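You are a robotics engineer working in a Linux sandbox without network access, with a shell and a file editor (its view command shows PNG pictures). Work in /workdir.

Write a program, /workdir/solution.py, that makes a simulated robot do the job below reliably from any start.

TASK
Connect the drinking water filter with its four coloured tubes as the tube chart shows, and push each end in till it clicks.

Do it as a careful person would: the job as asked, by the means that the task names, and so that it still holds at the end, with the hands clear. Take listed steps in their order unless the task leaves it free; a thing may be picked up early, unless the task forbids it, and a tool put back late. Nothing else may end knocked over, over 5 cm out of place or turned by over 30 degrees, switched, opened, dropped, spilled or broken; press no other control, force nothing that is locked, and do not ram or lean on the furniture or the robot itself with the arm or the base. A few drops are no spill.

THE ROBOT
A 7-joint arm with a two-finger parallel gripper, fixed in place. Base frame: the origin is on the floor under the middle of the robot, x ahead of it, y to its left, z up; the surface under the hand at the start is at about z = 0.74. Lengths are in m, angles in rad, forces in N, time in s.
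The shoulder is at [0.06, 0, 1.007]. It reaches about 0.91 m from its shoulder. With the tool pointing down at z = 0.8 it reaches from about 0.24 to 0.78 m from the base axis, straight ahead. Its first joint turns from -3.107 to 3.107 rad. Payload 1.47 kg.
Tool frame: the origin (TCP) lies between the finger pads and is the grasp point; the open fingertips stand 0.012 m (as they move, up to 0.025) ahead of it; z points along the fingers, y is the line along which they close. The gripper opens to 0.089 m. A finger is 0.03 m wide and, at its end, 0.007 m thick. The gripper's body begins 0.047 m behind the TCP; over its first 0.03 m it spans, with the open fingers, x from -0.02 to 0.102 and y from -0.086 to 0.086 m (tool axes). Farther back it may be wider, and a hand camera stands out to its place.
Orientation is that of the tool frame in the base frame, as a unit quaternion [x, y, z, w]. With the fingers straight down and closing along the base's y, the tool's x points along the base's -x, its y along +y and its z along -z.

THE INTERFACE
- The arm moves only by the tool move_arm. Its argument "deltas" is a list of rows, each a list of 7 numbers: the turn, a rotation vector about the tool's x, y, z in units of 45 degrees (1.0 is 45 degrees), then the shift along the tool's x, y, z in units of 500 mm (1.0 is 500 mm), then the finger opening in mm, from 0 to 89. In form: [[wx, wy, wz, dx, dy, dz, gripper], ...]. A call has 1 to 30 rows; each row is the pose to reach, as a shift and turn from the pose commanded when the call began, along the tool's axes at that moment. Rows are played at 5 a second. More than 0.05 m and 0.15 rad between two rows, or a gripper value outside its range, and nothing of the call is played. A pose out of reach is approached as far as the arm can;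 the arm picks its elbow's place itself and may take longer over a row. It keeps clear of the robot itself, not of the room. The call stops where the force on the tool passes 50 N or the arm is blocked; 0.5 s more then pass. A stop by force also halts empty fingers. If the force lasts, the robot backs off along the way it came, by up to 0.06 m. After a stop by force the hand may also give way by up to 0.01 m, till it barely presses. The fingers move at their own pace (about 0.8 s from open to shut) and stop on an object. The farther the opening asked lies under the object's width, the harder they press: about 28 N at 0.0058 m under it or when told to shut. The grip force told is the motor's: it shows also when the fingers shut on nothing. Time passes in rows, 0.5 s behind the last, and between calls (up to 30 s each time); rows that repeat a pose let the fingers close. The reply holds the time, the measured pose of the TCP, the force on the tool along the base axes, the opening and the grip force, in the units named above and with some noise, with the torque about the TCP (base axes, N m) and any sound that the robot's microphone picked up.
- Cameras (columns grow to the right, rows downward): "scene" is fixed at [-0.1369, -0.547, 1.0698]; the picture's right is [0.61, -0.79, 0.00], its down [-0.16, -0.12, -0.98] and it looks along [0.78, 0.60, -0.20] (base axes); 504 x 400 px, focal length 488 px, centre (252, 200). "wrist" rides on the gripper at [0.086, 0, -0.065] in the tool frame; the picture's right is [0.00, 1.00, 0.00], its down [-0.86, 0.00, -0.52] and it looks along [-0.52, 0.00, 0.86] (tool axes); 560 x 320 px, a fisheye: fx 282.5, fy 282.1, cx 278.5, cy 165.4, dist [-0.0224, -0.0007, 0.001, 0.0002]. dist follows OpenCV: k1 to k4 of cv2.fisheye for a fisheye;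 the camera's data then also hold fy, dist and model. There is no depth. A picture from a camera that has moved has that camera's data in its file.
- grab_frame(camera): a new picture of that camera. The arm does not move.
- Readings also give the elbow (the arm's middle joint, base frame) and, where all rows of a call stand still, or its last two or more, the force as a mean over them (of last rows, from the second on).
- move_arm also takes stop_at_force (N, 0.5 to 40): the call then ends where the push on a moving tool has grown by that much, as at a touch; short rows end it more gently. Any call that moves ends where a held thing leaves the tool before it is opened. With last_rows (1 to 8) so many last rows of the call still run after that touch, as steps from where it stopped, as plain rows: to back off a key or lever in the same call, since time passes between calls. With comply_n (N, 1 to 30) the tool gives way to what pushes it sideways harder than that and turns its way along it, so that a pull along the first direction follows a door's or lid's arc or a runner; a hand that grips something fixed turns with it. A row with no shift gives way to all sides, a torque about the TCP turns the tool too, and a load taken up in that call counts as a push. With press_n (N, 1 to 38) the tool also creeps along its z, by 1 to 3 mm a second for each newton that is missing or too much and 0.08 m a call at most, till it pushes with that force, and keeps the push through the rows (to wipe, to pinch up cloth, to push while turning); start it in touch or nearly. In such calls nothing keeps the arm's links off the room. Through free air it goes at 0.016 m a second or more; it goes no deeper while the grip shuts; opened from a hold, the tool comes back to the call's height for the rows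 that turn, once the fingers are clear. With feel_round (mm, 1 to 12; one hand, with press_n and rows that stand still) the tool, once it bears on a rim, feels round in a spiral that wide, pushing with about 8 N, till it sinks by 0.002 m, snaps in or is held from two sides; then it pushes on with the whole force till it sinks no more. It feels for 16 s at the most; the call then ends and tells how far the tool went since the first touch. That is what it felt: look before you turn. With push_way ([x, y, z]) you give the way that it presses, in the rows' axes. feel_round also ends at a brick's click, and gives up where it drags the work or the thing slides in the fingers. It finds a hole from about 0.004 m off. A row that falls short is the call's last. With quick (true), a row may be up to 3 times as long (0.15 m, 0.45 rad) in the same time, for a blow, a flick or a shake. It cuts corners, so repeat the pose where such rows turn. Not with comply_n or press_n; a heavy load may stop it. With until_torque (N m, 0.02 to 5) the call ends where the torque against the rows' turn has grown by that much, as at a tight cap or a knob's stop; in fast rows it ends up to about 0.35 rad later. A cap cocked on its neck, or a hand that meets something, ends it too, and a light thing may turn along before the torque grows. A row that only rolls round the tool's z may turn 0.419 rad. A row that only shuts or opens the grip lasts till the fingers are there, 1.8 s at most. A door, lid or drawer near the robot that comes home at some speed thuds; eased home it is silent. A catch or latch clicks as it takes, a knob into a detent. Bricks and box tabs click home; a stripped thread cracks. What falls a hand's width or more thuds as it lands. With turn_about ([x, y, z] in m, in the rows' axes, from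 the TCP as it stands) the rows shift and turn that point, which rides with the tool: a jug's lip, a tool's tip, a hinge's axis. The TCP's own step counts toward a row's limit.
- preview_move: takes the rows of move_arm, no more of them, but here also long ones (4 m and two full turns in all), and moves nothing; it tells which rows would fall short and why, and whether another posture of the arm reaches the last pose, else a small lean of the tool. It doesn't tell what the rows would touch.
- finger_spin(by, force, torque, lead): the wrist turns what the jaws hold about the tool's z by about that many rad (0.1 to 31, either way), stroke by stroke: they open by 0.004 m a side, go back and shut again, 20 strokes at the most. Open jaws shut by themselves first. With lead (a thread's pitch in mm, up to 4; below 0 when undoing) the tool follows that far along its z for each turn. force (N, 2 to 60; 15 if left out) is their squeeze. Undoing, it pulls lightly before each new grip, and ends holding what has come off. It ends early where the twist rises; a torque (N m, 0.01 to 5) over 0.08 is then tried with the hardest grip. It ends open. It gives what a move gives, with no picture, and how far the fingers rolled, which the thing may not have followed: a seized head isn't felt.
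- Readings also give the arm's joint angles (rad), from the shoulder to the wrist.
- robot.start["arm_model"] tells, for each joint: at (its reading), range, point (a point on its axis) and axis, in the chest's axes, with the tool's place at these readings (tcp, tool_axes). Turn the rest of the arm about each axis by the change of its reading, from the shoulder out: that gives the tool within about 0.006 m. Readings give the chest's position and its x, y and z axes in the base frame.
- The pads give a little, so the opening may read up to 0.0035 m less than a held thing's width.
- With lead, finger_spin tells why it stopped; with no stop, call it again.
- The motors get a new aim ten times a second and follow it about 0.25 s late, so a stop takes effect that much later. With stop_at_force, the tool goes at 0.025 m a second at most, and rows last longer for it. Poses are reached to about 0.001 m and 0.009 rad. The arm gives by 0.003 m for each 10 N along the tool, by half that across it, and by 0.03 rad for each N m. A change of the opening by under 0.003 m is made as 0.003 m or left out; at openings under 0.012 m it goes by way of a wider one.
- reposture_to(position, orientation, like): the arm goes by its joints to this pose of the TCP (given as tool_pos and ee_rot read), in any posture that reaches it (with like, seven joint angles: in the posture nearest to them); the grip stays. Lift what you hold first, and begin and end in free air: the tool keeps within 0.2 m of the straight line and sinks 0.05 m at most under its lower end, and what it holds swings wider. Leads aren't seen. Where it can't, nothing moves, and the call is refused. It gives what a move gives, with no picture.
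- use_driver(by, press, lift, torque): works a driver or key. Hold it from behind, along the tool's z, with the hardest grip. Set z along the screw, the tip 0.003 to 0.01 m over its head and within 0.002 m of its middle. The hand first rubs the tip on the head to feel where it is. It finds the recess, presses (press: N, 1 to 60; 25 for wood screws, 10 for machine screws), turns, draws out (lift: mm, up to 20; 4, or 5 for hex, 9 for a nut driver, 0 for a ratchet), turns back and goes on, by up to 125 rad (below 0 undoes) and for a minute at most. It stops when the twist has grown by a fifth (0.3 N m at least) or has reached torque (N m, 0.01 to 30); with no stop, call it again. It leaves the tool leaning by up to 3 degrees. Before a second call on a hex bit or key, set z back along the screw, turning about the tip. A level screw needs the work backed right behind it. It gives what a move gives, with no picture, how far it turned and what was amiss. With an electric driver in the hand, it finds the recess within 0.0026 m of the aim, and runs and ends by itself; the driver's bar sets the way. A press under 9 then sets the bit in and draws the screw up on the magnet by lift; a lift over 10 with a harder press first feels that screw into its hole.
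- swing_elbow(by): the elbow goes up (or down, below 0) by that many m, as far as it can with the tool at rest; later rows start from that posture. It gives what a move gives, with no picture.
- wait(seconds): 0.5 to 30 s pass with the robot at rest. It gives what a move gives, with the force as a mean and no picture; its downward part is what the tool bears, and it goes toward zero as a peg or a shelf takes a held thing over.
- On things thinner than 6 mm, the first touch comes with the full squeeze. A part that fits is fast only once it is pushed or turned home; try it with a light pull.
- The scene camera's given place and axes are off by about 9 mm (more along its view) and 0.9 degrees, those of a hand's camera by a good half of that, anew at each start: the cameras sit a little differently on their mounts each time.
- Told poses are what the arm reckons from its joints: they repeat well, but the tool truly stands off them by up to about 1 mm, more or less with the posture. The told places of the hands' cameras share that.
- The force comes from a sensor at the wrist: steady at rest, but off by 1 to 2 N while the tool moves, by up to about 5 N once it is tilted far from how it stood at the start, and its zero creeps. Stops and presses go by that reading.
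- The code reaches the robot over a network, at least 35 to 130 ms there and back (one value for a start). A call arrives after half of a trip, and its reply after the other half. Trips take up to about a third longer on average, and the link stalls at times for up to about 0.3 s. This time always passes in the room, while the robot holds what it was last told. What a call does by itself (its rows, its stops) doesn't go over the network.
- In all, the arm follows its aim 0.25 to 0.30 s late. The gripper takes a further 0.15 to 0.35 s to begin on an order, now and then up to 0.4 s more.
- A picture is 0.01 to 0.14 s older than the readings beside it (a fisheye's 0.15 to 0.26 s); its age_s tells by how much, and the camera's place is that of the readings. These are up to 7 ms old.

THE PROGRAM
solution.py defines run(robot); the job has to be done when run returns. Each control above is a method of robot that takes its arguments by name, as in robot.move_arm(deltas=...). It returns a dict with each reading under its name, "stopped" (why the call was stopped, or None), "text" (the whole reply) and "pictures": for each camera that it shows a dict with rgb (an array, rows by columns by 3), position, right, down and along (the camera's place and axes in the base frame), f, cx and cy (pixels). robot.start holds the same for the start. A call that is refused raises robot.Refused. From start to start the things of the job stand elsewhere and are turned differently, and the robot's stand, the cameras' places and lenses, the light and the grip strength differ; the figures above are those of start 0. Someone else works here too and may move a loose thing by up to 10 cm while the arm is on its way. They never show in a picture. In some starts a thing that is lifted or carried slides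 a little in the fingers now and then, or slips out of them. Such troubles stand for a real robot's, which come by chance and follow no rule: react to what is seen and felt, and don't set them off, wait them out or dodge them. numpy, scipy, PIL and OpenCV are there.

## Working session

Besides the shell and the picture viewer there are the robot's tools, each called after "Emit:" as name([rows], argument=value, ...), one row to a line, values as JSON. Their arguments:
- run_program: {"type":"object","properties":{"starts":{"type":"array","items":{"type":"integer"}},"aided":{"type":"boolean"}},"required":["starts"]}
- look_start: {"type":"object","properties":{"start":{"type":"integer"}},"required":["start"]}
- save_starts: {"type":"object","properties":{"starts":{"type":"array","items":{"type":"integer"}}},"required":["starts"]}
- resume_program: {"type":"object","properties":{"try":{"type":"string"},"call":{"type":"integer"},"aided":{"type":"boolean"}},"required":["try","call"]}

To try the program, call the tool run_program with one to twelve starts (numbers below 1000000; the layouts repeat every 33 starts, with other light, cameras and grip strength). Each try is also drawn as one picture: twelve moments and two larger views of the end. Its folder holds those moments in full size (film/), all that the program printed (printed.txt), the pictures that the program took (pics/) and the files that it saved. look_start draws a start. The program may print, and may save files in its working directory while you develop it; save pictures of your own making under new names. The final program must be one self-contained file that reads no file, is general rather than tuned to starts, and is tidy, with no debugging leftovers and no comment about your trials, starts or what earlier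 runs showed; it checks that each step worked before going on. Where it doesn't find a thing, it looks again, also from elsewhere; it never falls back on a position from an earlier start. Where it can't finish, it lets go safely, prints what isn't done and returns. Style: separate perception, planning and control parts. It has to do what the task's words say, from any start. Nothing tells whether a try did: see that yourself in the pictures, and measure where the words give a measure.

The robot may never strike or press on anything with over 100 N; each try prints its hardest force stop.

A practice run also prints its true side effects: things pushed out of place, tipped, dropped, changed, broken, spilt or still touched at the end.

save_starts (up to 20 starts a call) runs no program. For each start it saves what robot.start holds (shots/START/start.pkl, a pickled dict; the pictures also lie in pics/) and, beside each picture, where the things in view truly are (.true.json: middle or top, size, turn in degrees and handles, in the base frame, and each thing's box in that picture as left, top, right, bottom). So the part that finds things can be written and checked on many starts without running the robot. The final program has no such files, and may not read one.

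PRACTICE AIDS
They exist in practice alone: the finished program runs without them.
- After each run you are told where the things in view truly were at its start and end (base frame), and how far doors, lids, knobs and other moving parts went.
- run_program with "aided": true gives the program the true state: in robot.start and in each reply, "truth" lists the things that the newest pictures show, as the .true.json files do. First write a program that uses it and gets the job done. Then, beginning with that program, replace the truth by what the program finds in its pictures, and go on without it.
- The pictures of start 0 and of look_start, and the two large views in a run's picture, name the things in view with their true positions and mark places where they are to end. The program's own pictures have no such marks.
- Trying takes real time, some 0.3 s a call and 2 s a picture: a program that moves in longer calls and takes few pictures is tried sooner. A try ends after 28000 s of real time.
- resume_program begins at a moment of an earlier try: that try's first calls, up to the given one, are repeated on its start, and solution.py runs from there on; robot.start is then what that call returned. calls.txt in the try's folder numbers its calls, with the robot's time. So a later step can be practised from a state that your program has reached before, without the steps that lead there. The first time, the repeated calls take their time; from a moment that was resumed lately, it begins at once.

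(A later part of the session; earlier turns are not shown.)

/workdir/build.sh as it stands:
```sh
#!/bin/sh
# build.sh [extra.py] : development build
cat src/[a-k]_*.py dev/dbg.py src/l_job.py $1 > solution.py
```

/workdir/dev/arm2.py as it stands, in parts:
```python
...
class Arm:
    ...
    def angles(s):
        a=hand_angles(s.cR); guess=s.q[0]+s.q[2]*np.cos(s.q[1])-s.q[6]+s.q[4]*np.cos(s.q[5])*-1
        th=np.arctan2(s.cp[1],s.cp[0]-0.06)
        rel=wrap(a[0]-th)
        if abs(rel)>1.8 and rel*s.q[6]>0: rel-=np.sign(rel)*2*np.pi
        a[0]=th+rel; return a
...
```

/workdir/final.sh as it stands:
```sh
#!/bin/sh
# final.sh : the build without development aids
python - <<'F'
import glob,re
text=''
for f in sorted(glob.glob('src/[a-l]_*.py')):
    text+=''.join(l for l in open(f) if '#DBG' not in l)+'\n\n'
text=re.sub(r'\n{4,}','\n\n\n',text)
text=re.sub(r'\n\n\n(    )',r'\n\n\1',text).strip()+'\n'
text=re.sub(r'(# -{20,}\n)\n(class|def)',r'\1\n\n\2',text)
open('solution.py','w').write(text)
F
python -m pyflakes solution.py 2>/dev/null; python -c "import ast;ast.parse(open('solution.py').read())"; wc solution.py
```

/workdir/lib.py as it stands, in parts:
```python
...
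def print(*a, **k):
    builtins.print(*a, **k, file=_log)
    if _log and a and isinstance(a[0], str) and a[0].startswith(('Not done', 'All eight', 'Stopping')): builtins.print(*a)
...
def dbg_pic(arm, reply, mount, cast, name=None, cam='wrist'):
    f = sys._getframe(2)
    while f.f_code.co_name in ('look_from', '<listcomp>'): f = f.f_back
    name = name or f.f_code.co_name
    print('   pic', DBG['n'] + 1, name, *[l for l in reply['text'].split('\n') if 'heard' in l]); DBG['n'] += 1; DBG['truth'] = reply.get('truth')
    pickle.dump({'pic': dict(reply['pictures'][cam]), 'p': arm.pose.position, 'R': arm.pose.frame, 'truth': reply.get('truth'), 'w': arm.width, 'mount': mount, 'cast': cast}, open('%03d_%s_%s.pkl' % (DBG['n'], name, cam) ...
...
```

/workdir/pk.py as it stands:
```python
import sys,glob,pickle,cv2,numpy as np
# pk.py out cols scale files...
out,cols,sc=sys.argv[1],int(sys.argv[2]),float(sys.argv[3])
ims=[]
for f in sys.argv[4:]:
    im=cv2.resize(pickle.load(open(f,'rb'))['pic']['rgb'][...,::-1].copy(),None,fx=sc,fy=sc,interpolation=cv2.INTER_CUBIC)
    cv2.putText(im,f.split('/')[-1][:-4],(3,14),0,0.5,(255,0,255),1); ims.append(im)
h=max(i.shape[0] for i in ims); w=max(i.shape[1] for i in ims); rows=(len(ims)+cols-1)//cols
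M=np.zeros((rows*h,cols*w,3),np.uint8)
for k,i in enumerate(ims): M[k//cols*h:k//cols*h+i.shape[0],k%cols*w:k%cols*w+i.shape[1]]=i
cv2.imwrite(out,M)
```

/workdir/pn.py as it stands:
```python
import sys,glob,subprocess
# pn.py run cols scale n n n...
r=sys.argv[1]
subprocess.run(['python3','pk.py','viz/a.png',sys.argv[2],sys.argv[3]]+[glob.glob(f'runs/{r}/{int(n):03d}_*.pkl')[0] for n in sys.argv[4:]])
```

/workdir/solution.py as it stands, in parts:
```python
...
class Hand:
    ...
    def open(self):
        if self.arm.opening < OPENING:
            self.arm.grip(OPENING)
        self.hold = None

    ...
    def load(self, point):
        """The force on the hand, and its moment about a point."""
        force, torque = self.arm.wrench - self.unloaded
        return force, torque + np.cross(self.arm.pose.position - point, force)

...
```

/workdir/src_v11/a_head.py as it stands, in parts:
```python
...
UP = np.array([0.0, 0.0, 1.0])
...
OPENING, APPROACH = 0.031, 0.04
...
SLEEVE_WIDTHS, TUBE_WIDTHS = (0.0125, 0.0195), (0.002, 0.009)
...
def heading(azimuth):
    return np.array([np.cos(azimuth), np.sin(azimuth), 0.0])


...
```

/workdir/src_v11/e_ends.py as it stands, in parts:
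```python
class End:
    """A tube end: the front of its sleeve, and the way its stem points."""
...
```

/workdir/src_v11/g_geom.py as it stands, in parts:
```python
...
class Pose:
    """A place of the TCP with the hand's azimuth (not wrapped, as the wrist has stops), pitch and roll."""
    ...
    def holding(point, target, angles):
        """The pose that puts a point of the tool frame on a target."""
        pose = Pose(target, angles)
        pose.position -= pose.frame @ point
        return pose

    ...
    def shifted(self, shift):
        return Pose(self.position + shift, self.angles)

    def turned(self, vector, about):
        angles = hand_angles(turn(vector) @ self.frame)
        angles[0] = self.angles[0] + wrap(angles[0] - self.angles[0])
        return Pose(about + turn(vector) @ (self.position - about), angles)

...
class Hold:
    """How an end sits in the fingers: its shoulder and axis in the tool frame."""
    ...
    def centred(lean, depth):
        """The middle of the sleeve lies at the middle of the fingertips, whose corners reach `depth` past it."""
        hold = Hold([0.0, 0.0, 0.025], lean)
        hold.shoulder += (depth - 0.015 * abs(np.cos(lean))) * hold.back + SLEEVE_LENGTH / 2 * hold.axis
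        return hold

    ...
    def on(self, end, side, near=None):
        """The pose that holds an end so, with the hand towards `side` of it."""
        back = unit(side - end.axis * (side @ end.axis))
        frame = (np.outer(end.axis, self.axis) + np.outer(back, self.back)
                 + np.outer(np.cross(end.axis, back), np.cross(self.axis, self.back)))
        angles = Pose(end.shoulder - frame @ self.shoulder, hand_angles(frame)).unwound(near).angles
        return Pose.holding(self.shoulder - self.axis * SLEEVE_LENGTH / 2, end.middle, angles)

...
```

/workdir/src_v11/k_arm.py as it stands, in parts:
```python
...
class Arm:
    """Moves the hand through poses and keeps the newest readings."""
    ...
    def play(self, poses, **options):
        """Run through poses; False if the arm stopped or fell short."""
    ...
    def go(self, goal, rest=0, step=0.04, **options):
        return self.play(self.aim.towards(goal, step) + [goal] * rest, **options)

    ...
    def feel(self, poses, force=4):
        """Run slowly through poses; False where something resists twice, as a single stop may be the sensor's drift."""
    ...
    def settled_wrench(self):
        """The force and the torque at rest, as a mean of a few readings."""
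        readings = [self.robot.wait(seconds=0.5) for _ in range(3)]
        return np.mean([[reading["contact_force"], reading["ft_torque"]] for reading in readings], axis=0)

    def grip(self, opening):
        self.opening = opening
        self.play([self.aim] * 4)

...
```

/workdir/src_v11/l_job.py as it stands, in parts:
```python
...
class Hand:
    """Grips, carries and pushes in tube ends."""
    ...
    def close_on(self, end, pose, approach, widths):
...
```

View /workdir/viz/a.png

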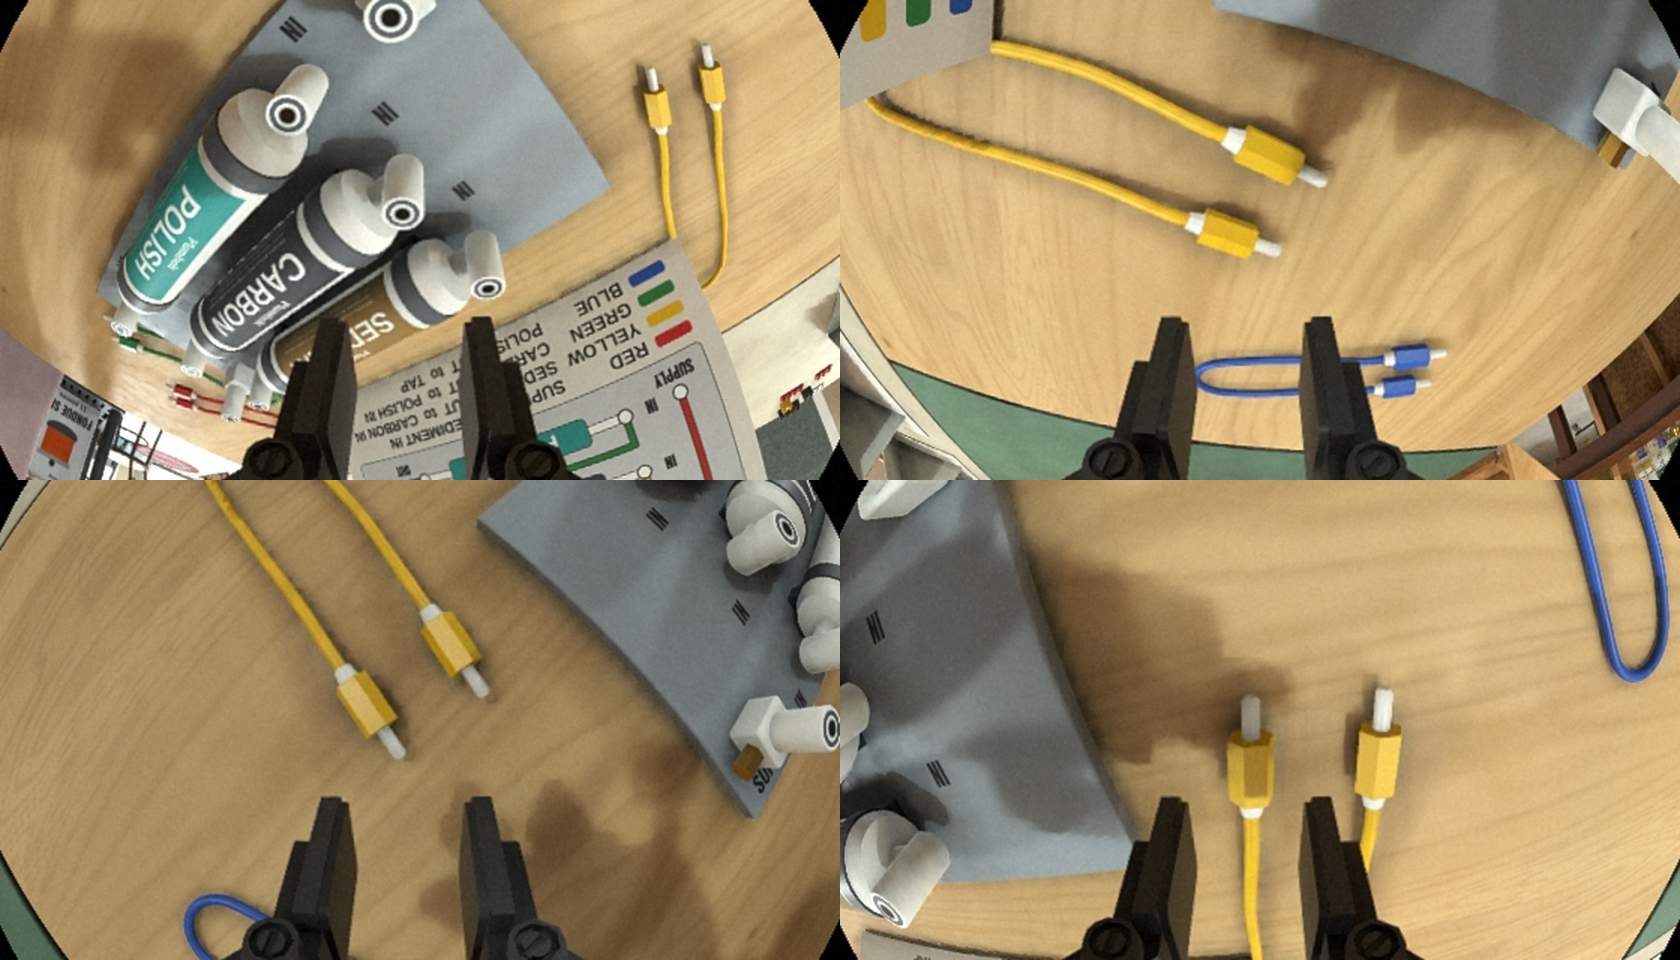

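```bash
cd /workdir && sed -n 14,26p runs/028_start33/calls.txt; sed -n 14,26p runs/027_start33/calls.txt; cat dev/e12.py | head -12 | cut -c1-330; cat > dev/e13.py <<'F'

def run(robot):
    arm = Arm(robot); arm.pose.angles[0] = arm.aim.angles[0] = np.radians(167); arm.opening = OPENING
    hand = Hand(arm)
    def snap(tag):
        r = robot.grab_frame(camera='scene')
        dbg_pic(arm, r, np.zeros(6), np.ones(3), tag, 'scene')
        builtins.print(tag, arm.pose.position.round(3), arm.settled_wrench().round(1).tolist()[0], [(t['name'][:12], t['centre'], t.get('yaw')) for t in r['truth'] if 'chart' in t['name'] or t['name'] == 'yellow tube' or 'filter' in t['name']])
    c, yaw = {'outer': ([0.623, 0.365, 0.748], -100), 'inner': ([0.616, 0.319, 0.748], -103)}['inner']
    axis = heading(np.radians(yaw - 90)); end = End(np.array(c) + 0.0054 * axis, axis)
    pose = Hold.centred(np.radians(85), 0.0052).on(end, UP, arm.aim.angles[0])
    arm.go(pose.shifted(UP * 0.04)); snap('start')
    hand.close_on(end, pose, UP, SLEEVE_WIDTHS)
    for k in range(12):
        ok = arm.go(arm.aim.shifted([-0.015, 0.002, 0.0]), step=0.002, rest=1, stop_at_force=4); snap('s%d%s' % (k, '' if ok else 'X'))
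        if np.linalg.norm(arm.wrench[0]) > 8: break
F
sh build.sh dev/e13.py
```

```text
14 26.2 s reposture_to
15 28.8 s move_arm
16 28.9 s grab_frame
17 32.2 s move_arm
18 32.3 s grab_frame
19 40.8 s move_arm
20 43.0 s move_arm
21 44.2 s move_arm
22 44.3 s grab_frame
23 45.4 s wait
24 46.5 s wait
25 47.5 s wait
26 49.9 s move_arm
14 26.2 s reposture_to
15 28.8 s move_arm
16 28.9 s grab_frame
17 32.2 s move_arm
18 32.3 s grab_frame
19 40.8 s move_arm
20 43.0 s move_arm
21 43.1 s grab_frame
22 45.6 s move_arm
23 47.4 s move_arm
24 48.4 s move_arm
25 69.8 s move_arm
26 75.1 s move_arm

def run(robot):
    arm = Arm(robot); arm.pose.angles[0] = arm.aim.angles[0] = np.radians(167); arm.opening = OPENING
    hand = Hand(arm)
    def snap(tag):
        r = robot.grab_frame(camera='scene')
        dbg_pic(arm, r, np.zeros(6), np.ones(3), tag, 'scene')
        builtins.print(tag, arm.pose.position.round(3), arm.settled_wrench().round(1).tolist()[0], [(t['name'], t['centre'], t.get('yaw')) for t in r['truth'] if 'chart' in t['name'] or t['name'] == 'yellow tube'])
    c, yaw = {'outer': ([0.623, 0.365, 0.748], -100), 'inner': ([0.616, 0.319, 0.748], -103)}['inner']
    axis = heading(np.radians(yaw - 90)); end = End(np.array(c) + 0.0054 * axis, axis)
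    pose = Hold.centred(np.radians(85), 0.0052).on(end, UP, arm.aim.angles[0])
    arm.go(pose.shifted(UP * 0.04)); snap('start')
```

Emit:
resume_program(try="027_start33", call=20, aided=true)

```text
start 33: the program ran to its end; ended at 118 s after 71 calls; force stops 0; side effects: purifier yellow tube b is still touched; picture: runs/040_start33/film.png
truly, at the start (base frame, m): red tube middle [0.707, -0.275, 0.744]; red tube end middle [0.609, -0.3, 0.747], turned -63.0 degrees; red tube end middle [0.629, -0.339, 0.747], turned -63.0 degrees; yellow tube middle [0.745, 0.319, 0.746]; yellow tube end middle [0.623, 0.365, 0.748], turned -100.0 degrees; yellow tube end middle [0.616, 0.319, 0.748], turned -103.0 degrees; green tube middle [0.618, -0.199, 0.744]; green tube end middle [0.486, -0.211, 0.747], turned -61.0 degrees; green tube end middle [0.507, -0.25, 0.747], turned -61.0 degrees; blue tube middle [0.561, 0.492, 0.744]; blue tube end middle [0.461, 0.481, 0.747], turned -71.0 degrees; blue tube end middle [0.475, 0.44, 0.747], turned -71.0 degrees; drinking water filter middle [0.552, 0.044, 0.778], turned -89.0 degrees
truly, at the end (base frame, m): red tube middle [0.707, -0.275, 0.744]; red tube end middle [0.609, -0.3, 0.747], turned -63.0 degrees; red tube end middle [0.629, -0.339, 0.747], turned -63.0 degrees; yellow tube middle [0.653, 0.333, 0.749]; yellow tube end middle [0.535, 0.392, 0.748], turned -105.0 degrees; yellow tube end middle [0.523, 0.331, 0.754], turned -103.0 degrees; green tube middle [0.618, -0.199, 0.744]; green tube end middle [0.486, -0.211, 0.747], turned -61.0 degrees; green tube end middle [0.507, -0.25, 0.747], turned -61.0 degrees; blue tube middle [0.561, 0.492, 0.744]; blue tube end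 middle [0.461, 0.481, 0.747], turned -71.0 degrees; blue tube end middle [0.475, 0.44, 0.747], turned -71.0 degrees; drinking water filter middle [0.552, 0.044, 0.778], turned -89.0 degrees; tube chart middle [0.772, 0.135, 0.873], turned -83.0 degrees
start [0.624 0.316 0.809] [0.0, 0.2, -0.1] [('yellow tube', [0.745, 0.319, 0.746], None), ('drinking wat', [0.552, 0.044, 0.778], -89.0), ('tube chart', [0.843, 0.081, 0.873], -91.0)]
s0 [0.61  0.319 0.774] [1.1, -0.2, -0.4] [('yellow tube', [0.731, 0.317, 0.748], None), ('drinking wat', [0.552, 0.044, 0.778], -89.0), ('tube chart', [0.832, 0.084, 0.873], -89.0)]
s1 [0.595 0.32  0.774] [1.7, -0.5, -0.5] [('yellow tube', [0.716, 0.318, 0.75], None), ('drinking wat', [0.552, 0.044, 0.778], -89.0), ('tube chart', [0.82, 0.094, 0.874], -88.0)]
s2 [0.58  0.323 0.774] [0.8, -0.4, -0.3] [('yellow tube', [0.701, 0.32, 0.75], None), ('drinking wat', [0.552, 0.044, 0.778], -89.0), ('tube chart', [0.808, 0.103, 0.873], -87.0)]
s3 [0.565 0.325 0.774] [0.9, -0.2, -0.3] [('yellow tube', [0.685, 0.323, 0.75], None), ('drinking wat', [0.552, 0.044, 0.778], -89.0), ('tube chart', [0.795, 0.113, 0.873], -86.0)]
s4 [0.55  0.327 0.774] [1.2, -0.3, -0.5] [('yellow tube', [0.67, 0.326, 0.75], None), ('drinking wat', [0.552, 0.044, 0.778], -89.0), ('tube chart', [0.783, 0.121, 0.873], -85.0)]
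s5 [0.536 0.328 0.774] [2.9, -0.9, -0.7] [('yellow tube', [0.657, 0.328, 0.749], None), ('drinking wat', [0.552, 0.044, 0.778], -89.0), ('tube chart', [0.771, 0.128, 0.873], -84.0)]
s6X [0.535 0.327 0.774] [3.3, -1.1, -0.8] [('yellow tube', [0.657, 0.328, 0.749], None), ('drinking wat', [0.552, 0.044, 0.778], -89.0), ('tube chart', [0.771, 0.128, 0.873], -84.0)]
s7X [0.534 0.328 0.774] [2.7, -0.9, -0.6] [('yellow tube', [0.656, 0.33, 0.749], None), ('drinking wat', [0.552, 0.044, 0.778], -89.0), ('tube chart', [0.771, 0.13, 0.873], -84.0)]
s8X [0.534 0.328 0.774] [3.4, -1.0, -0.7] [('yellow tube', [0.656, 0.33, 0.749], None), ('drinking wat', [0.552, 0.044, 0.778], -89.0), ('tube chart', [0.771, 0.13, 0.873], -84.0)]
s9X [0.533 0.329 0.774] [0.8, -0.0, -0.4] [('yellow tube', [0.653, 0.333, 0.749], None), ('drinking wat', [0.552, 0.044, 0.778], -89.0), ('tube chart', [0.771, 0.135, 0.873], -83.0)]
s10X [0.533 0.329 0.774] [2.4, -0.7, -0.7] [('yellow tube', [0.653, 0.333, 0.749], None), ('drinking wat', [0.552, 0.044, 0.778], -89.0), ('tube chart', [0.771, 0.135, 0.873], -83.0)]
s11X [0.532 0.328 0.774] [2.5, -0.6, -0.5] [('yellow tube', [0.653, 0.333, 0.749], None), ('drinking wat', [0.552, 0.044, 0.778], -89.0), ('tube chart', [0.772, 0.135, 0.873], -83.0)]
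```

```bash
cd /workdir && cat > dev/e14.py <<'F'

def run(robot):
    arm = Arm(robot); arm.opening = 0.022
    hand = Hand(arm)
    def snap(tag):
        r = robot.grab_frame(camera='wrist')
        dbg_pic(arm, r, np.zeros(6), np.ones(3), tag, 'wrist')
        r = robot.grab_frame(camera='scene')
        builtins.print(tag, arm.pose.position.round(3), arm.width, arm.wrench.round(1).tolist()[0], [(t['centre'], t.get('yaw')) for t in r['truth'] if 'chart' in t['name'] or t['name'] == 'yellow tube'])
    pinch = np.array([0.750, 0.289, 0.7415]); az = np.radians(-6)
    def at(back, pitch, roll=0.0, up=0.0):
        p = Pose.holding([-0.015, 0, 0.025], pinch - back * heading(az) + UP * up, [az, np.radians(pitch)])
        return p.turned(heading(az) * np.radians(roll), pinch + UP * 0.004)
    arm.go(arm.aim.shifted(UP * (1.05 - arm.aim.position[2])))
    arm.go(Pose([0.5, 0.3, 1.0], [az, 0.0]))
    arm.go(at(0.05, 58, up=0.1), rest=2)
    arm.go(at(0.03, 58, up=0.03), rest=2); snap('above')
    arm.feel([at(0.03, 58), at(0.0, 58), at(0.0, 58)], 5); snap('in')
    for k in range(3):
        arm.grip(0.0)
        ok = arm.play([at(0.012 * t, 58 - 28 * t, 15 * t) for t in np.linspace(0, 1, 12)] + [at(0.012, 30, 15)] * 2, stop_at_force=12); snap('lever%d%s' % (k, ok))
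        arm.grip(0.022)
        arm.go(at(0.03, 58), rest=2, step=0.01); snap('back')
        arm.feel([at(-0.003, 58)] * 2, 5)
    arm.grip(0.0)
    arm.feel([arm.aim.shifted([-0.02, 0.02, 0.005])] * 2, 5); snap('pull')
F
sh build.sh dev/e14.py
```

```text
(no output)
```

Emit:
resume_program(try="027_start33", call=20, aided=true)

```text
start 33: the program ran to its end; ended at 97 s after 40 calls; force stops 0; side effects: purifier yellow tube is still touched; picture: runs/041_start33/film.png
truly, at the start (base frame, m): red tube middle [0.707, -0.275, 0.744]; red tube end middle [0.609, -0.3, 0.747], turned -63.0 degrees; red tube end middle [0.629, -0.339, 0.747], turned -63.0 degrees; yellow tube middle [0.745, 0.319, 0.746]; yellow tube end middle [0.623, 0.365, 0.748], turned -100.0 degrees; yellow tube end middle [0.616, 0.319, 0.748], turned -103.0 degrees; green tube middle [0.618, -0.199, 0.744]; green tube end middle [0.486, -0.211, 0.747], turned -61.0 degrees; green tube end middle [0.507, -0.25, 0.747], turned -61.0 degrees; blue tube middle [0.561, 0.492, 0.744]; blue tube end middle [0.461, 0.481, 0.747], turned -71.0 degrees; blue tube end middle [0.475, 0.44, 0.747], turned -71.0 degrees; drinking water filter middle [0.552, 0.044, 0.778], turned -89.0 degrees
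truly, at the end (base frame, m): red tube middle [0.707, -0.275, 0.744]; red tube end middle [0.609, -0.3, 0.747], turned -63.0 degrees; red tube end middle [0.629, -0.339, 0.747], turned -63.0 degrees; yellow tube middle [0.732, 0.332, 0.749]; yellow tube end middle [0.607, 0.363, 0.748], turned -93.0 degrees; yellow tube end middle [0.602, 0.303, 0.748], turned -86.0 degrees; green tube middle [0.618, -0.199, 0.744]; green tube end middle [0.486, -0.211, 0.747], turned -61.0 degrees; green tube end middle [0.507, -0.25, 0.747], turned -61.0 degrees; blue tube middle [0.561, 0.492, 0.744]; blue tube end middle [0.461, 0.481, 0.747], turned -71.0 degrees; blue tube end middle [0.475, 0.44, 0.747], turned -71.0 degrees; tube chart middle [0.836, 0.096, 0.876], turned -92.0 degrees; drinking water filter middle [0.552, 0.044, 0.778], turned -89.0 degrees
above [0.707 0.292 0.797] 0.022 [0.1, -0.3, -0.2] [([0.745, 0.319, 0.746], None), ([0.843, 0.081, 0.873], -91.0)]
in [0.738 0.29  0.768] 0.022 [-0.6, -0.1, 0.1] [([0.747, 0.319, 0.746], None), ([0.845, 0.081, 0.873], -91.0)]
lever0False [0.738 0.285 0.773] 0.0 [0.1, 0.4, 1.2] [([0.747, 0.316, 0.747], None), ([0.848, 0.077, 0.873], -91.0)]
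back [0.706 0.294 0.767] 0.022 [-0.1, -0.4, -0.3] [([0.747, 0.316, 0.747], None), ([0.849, 0.076, 0.873], -91.0)]
lever1True [0.74  0.283 0.773] 0.0 [2.1, -1.0, 3.2] [([0.746, 0.316, 0.746], None), ([0.848, 0.079, 0.873], -92.0)]
back [0.707 0.294 0.768] 0.022 [0.1, -0.4, -0.3] [([0.746, 0.316, 0.746], None), ([0.849, 0.078, 0.873], -92.0)]
lever2False [0.737 0.293 0.772] 0.0 [0.0, 0.3, 2.6] [([0.743, 0.32, 0.746], None), ([0.843, 0.085, 0.873], -92.0)]
back [0.708 0.291 0.767] 0.022 [0.2, 0.0, -0.4] [([0.744, 0.322, 0.746], None), ([0.844, 0.088, 0.873], -92.0)]
pull [0.721 0.308 0.772] 0.0052 [0.0, -0.2, -1.7] [([0.732, 0.332, 0.748], None), ([0.836, 0.096, 0.876], -92.0)]
```

```bash
cd /workdir && python pn.py 041_start33 3 1.15 1 2 3 4 5 7 8 9; cut -c1-260 runs/041_start33/log.txt | sed -n 5,22p
```

```text
   pic 1 above
   t=58.7 [0.7376 0.2897 0.7682] [-6 58  0] err [ 0.8 -0.7  0.7] F [-0.6, -0.1, 0.1] T [0.02, -0.05, 0.06] w 0.022 q [ 0.5  0.9 -0.1  1.5 -1.9  0.5  2.3] el 1.14
   pic 2 in
   t=60.9 [0.7372 0.2902 0.769 ] [-6 58  0] err [ 0.4 -0.2  1.5] F [0.5, 2.1, 2.2] T [0.06, -0.08, 0.06] w 0.0043 q [ 0.5  0.9 -0.1  1.5 -1.9  0.5  2.3] el 1.14
   t=63.3 [0.7381 0.285  0.7728] [-13  41  12] err [0.2 1.3 3. ] F [0.1, 0.4, 1.2] T [0.06, -0.05, 0.02] w 0.0 q [ 0.3  0.9  0.1  1.5 -1.4  0.2  1.8] el 1.15 stopped in row 8: the held thing left the tool; the commanded pose is now the measured one
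   pic 3 lever0False
   t=65.3 [0.7381 0.285  0.7729] [-13  41  12] err [0.  0.  0.1] F [0.2, -0.1, -0.3] T [0.01, -0.02, 0.01] w 0.022 q [ 0.3  0.9  0.1  1.5 -1.4  0.2  1.8] el 1.15
   t=67.5 [0.7065 0.2935 0.7673] [-6 58  0] err [-0.5 -0.  -0.2] F [-0.1, -0.4, -0.3] T [0.02, -0.05, 0.05] w 0.022 q [ 0.6  0.8 -0.1  1.6 -1.9  0.5  2.4] el 1.16
   pic 4 back
   t=69.8 [0.7394 0.2902 0.7671] [-6 58  0] err [-0.4  0.1 -0.4] F [-0.2, -0.4, -0.3] T [0.02, -0.05, 0.06] w 0.022 q [ 0.5  0.9 -0.1  1.5 -1.9  0.5  2.3] el 1.14
   t=71.7 [0.7404 0.2904 0.7706] [-6 58  0] err [0.6 0.3 3.1] F [-0.4, -0.5, 3.2] T [0.0, -0.07, 0.03] w 0.0 q [ 0.5  0.9 -0.1  1.5 -1.9  0.5  2.3] el 1.14
   t=75.1 [0.7397 0.2828 0.7732] [-15  29  17] err [ 1.8 -0.9  3.4] F [2.1, -1.0, 3.2] T [0.0, -0.1, 0.0] w 0.0 q [ 0.   1.   0.4  1.5 -1.1  0.3  1.3] el 1.14
   pic 5 lever1True
   t=77.7 [0.7395 0.2828 0.7735] [-15  29  17] err [ 1.6 -0.9  3.7] F [-1.1, 0.5, 0.3] T [0.02, 0.02, 0.01] w 0.022 q [ 0.1  0.9  0.4  1.5 -1.1  0.3  1.3] el 1.14
   t=80.3 [0.7071 0.2937 0.7675] [-5 58  0] err [0.1 0.2 0. ] F [0.1, -0.4, -0.3] T [0.03, -0.05, 0.06] w 0.022 q [ 0.6  0.9 -0.1  1.6 -1.9  0.5  2.4] el 1.16
   pic 6 back
   t=82.6 [0.7397 0.2901 0.768 ] [-6 58  0] err [-0.1  0.   0.5] F [0.2, -0.1, -0.4] T [0.0, -0.04, 0.02] w 0.022 q [ 0.5  0.9 -0.1  1.5 -1.9  0.5  2.3] el 1.14
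   t=84.5 [0.7401 0.29   0.7685] [-6 58  0] err [ 0.3 -0.1  1. ] F [0.6, -0.7, 1.3] T [0.01, -0.08, 0.04] w 0.0041 q [ 0.5  0.9 -0.1  1.5 -1.9  0.5  2.3] el 1.14
```

View /workdir/viz/a.png

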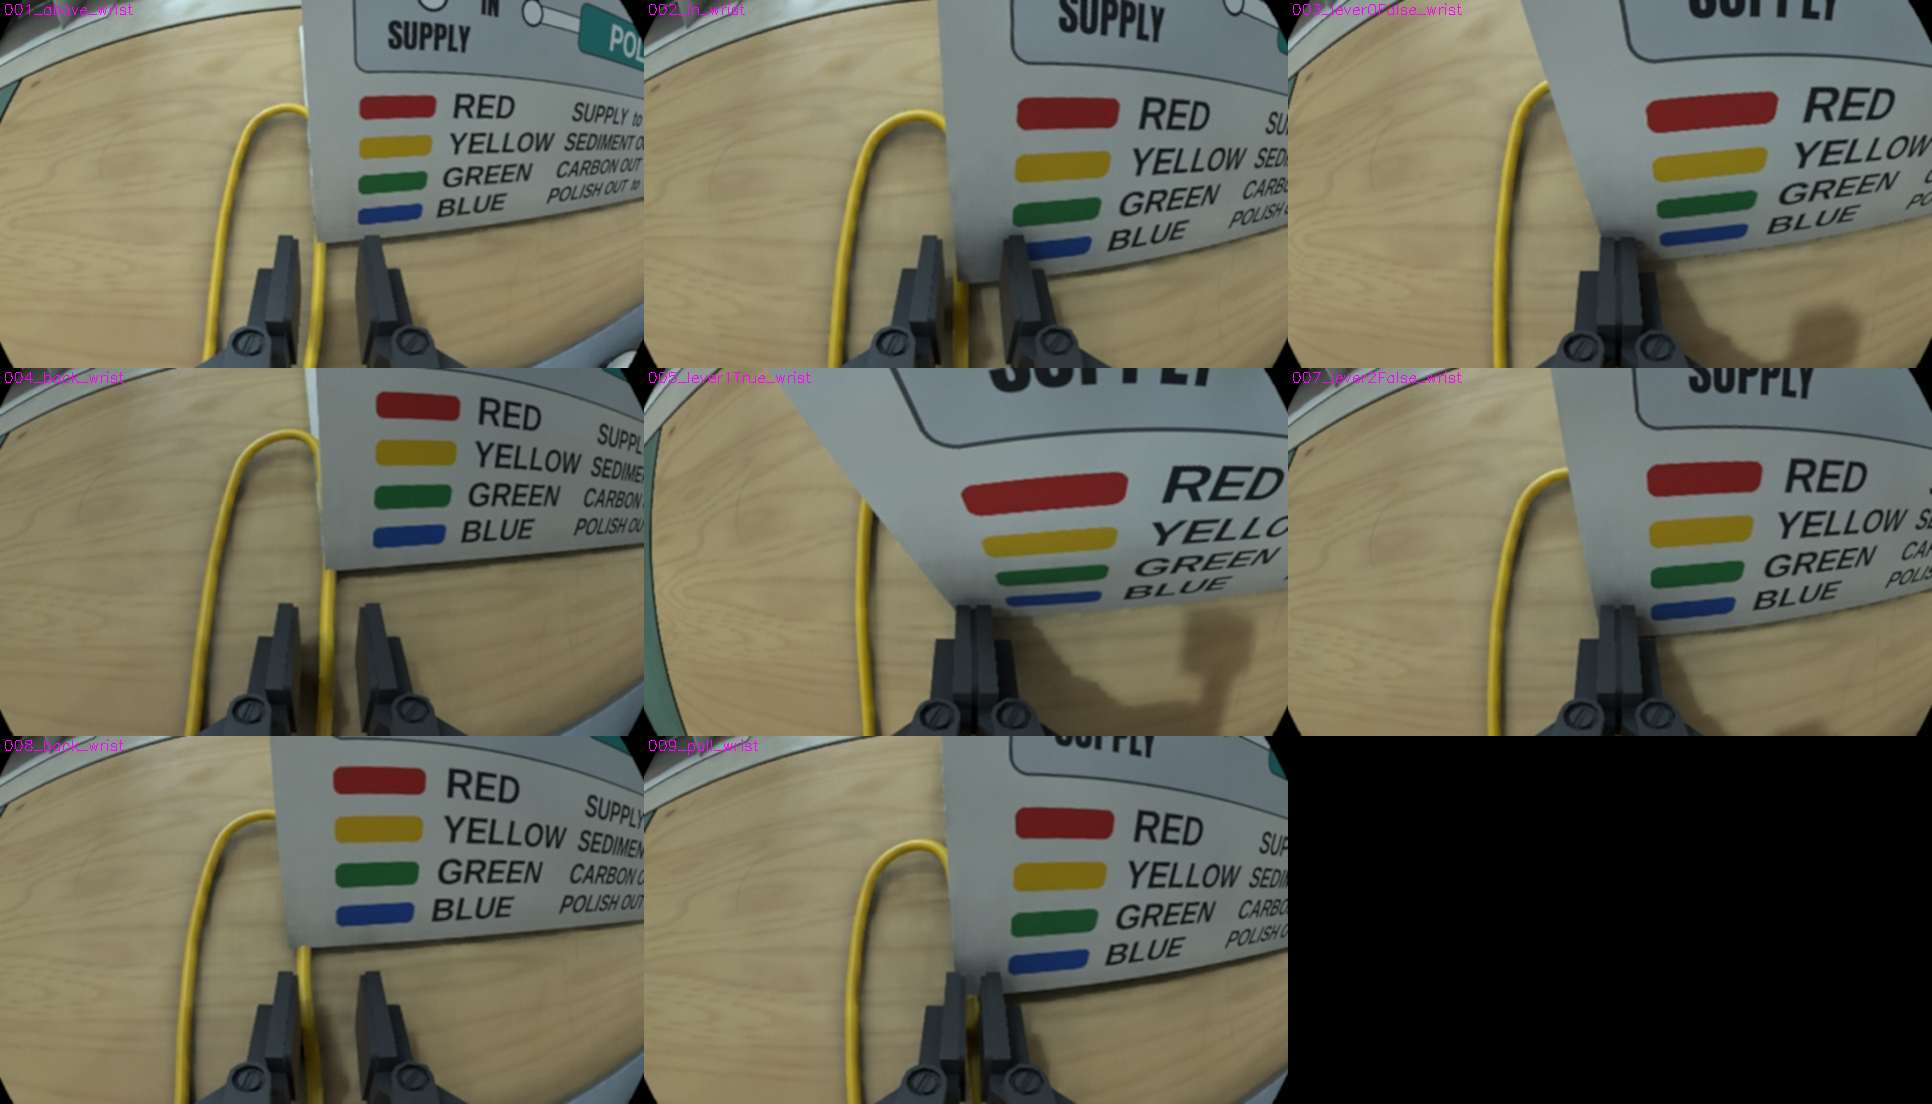

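```bash
cd /workdir && sh final.sh && cmp solution.py final_v11.py && python - <<'F'
import glob,pickle,re
import numpy as np
last=None
for f in sorted(glob.glob('runs/035_start66/*.pkl')):
    for t in pickle.load(open(f,'rb'))['truth'] or []:
        if 'chart' in t['name'] and t['centre']!=last:
            last=t['centre'];print(f[-24:],t['centre'],t['yaw'])
for f in sorted(glob.glob('runs/03[5-7]*/log.txt')):
    s=open(f).read()
    out=[]
    for part in s.split(' drag ')[1:]:
        p=re.findall(r'pull ([\d.]+)',part)
        if p: out.append(' '.join(x[1:] if x[0]=='0' else x for x in p))
    if out: print(f[5:-8],' | '.join(out))
F
```

```text
  2057  12763 107241 solution.py
/001_overviews_wrist.pkl [0.843, 0.081, 0.873] -91.0
/010_overviews_wrist.pkl [0.843, 0.082, 0.873] -91.0
/014_overviews_wrist.pkl [0.835, 0.095, 0.873] -90.0
035_start66 .36 .34 .20 .23 .33 .41 .56 .65 .58 .99 1.06 | .61 .20 .48 .56 .42 .52 .57 .62 1.02 .85 | .32 .12 .43 .28 .26 .20 .30 .36 .27 .16 | .48 .44 .31 .29 .26 .29 .32 .21 .29 .35 .24 .34 .15 .07
035_start67 .72 .38 .58 .61 .90 .72 .63 .57 .45 .67 .47 .39
035_start76 .58 .36 .32 .71 .58 .54 .49 .49 .36 .38 .62 .41
035_start86 .32 .17 .33 .42 .26 .15 .43 .37 .51 .33
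035_start88 .39 .32 .45 .23 .27 .37 .23 .23 .31 .35 .42 .40 .34 .37 .34 .53
035_start91 .25 .41 .28 .24 .34 .41 .42 .55 .43 .39
035_start92 .54 .48 .57 .50 .52 .59 .34 .58 .65 .69
035_start94 .46 .57 .54 .37 .28 .30 .24 .28 .32 .29 | .37 .36 .51 .47 .52 .39 .32 .52 .45 .57 .69 .38
035_start96 .28 .18 .21 .39 .38 .19 .43 .30 .14 .14 .18 .23
035_start97 .34 .15 .24 .37 .40 .35 .64 .41 .37 .46 | .33 .44 .28 .48 .15 .37 .49 .42
036_start109 .33 .37 .30 .24 .39 .24 .57 .52 .34 .27
036_start110 .39 .50 .12 .44 .24 .30 .23 .34 .25 .20
036_start114 .85 .63 .89 .63 .33 .54 .65 .74 .24 .41
036_start116 .30 .44 .45 .47 .58 .73 .71 .38 .59 .58 .65 .48 .44 .59 | .20 .33 .40 .42 .43 .35 .41 .47 .58 .56 .45 .27
036_start118 .24 .44 .39 .30 .16 .31 .34 .31 .39 .20 | .40 .19 .26 .17 .06 .22 .31 .10
036_start121 .56 .37 .58 .42 .46 .50 .53 .52 .37 .67 .49 .45 .65 .38 .41 .48
036_start122 .71 .44 .30 .38 .31 .27 .54 .65 .17 .42 .27 .17 .42 .12 .20 .20
036_start127 .58 .43 .29 .47 .52 .46 .70 .60 | .35 .71 .38 .58 .29 .49 .29 .49 .40 .74 .61 .34
036_start130 .35 .32 .34 .29 .41 .26 .15 .44 .26 .36 | .36 .24 .26 .24 .22 .45 .22 .35 .30 .26
037_start142 .32 .36 .33 .35 .17 .18 .25 .29 .34 .36
037_start152 .37 .24 .26 .23 .35 .27 .27 .14
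037_start154 .77 .63 .60 .38 .34 .55 .38 .37 .80 .42 .67 .34 .65 .64 .22 .57
037_start155 .34 .20 .14 .29 .22 .29 .21 .15 .41 .08 .30 .18 .37 .22 .33 .25
037_start158 .28 .31 .30 .26 .22 .27 .14 .24 .21 .26
037_start160 .22 .29 .34 .22 .26 .22 .35 .25 .28 .37 .35 .47
037_start163 .32 .24 .29 .19 .24 .22 .26 .21 .19 .35 | .41 .52 .56 .49 .27 .40 .33 .36 .27 .45
037_start187 .19 .10 .37 .17 .25 .27 .45 .25 .64 .55 .24 .19 .46 .48 .39 .56
037_start188 .11 .07 .12 .05 .21 .24 .12 .12 .06 .24 .21 .25 .21 .15 .17 .31
```

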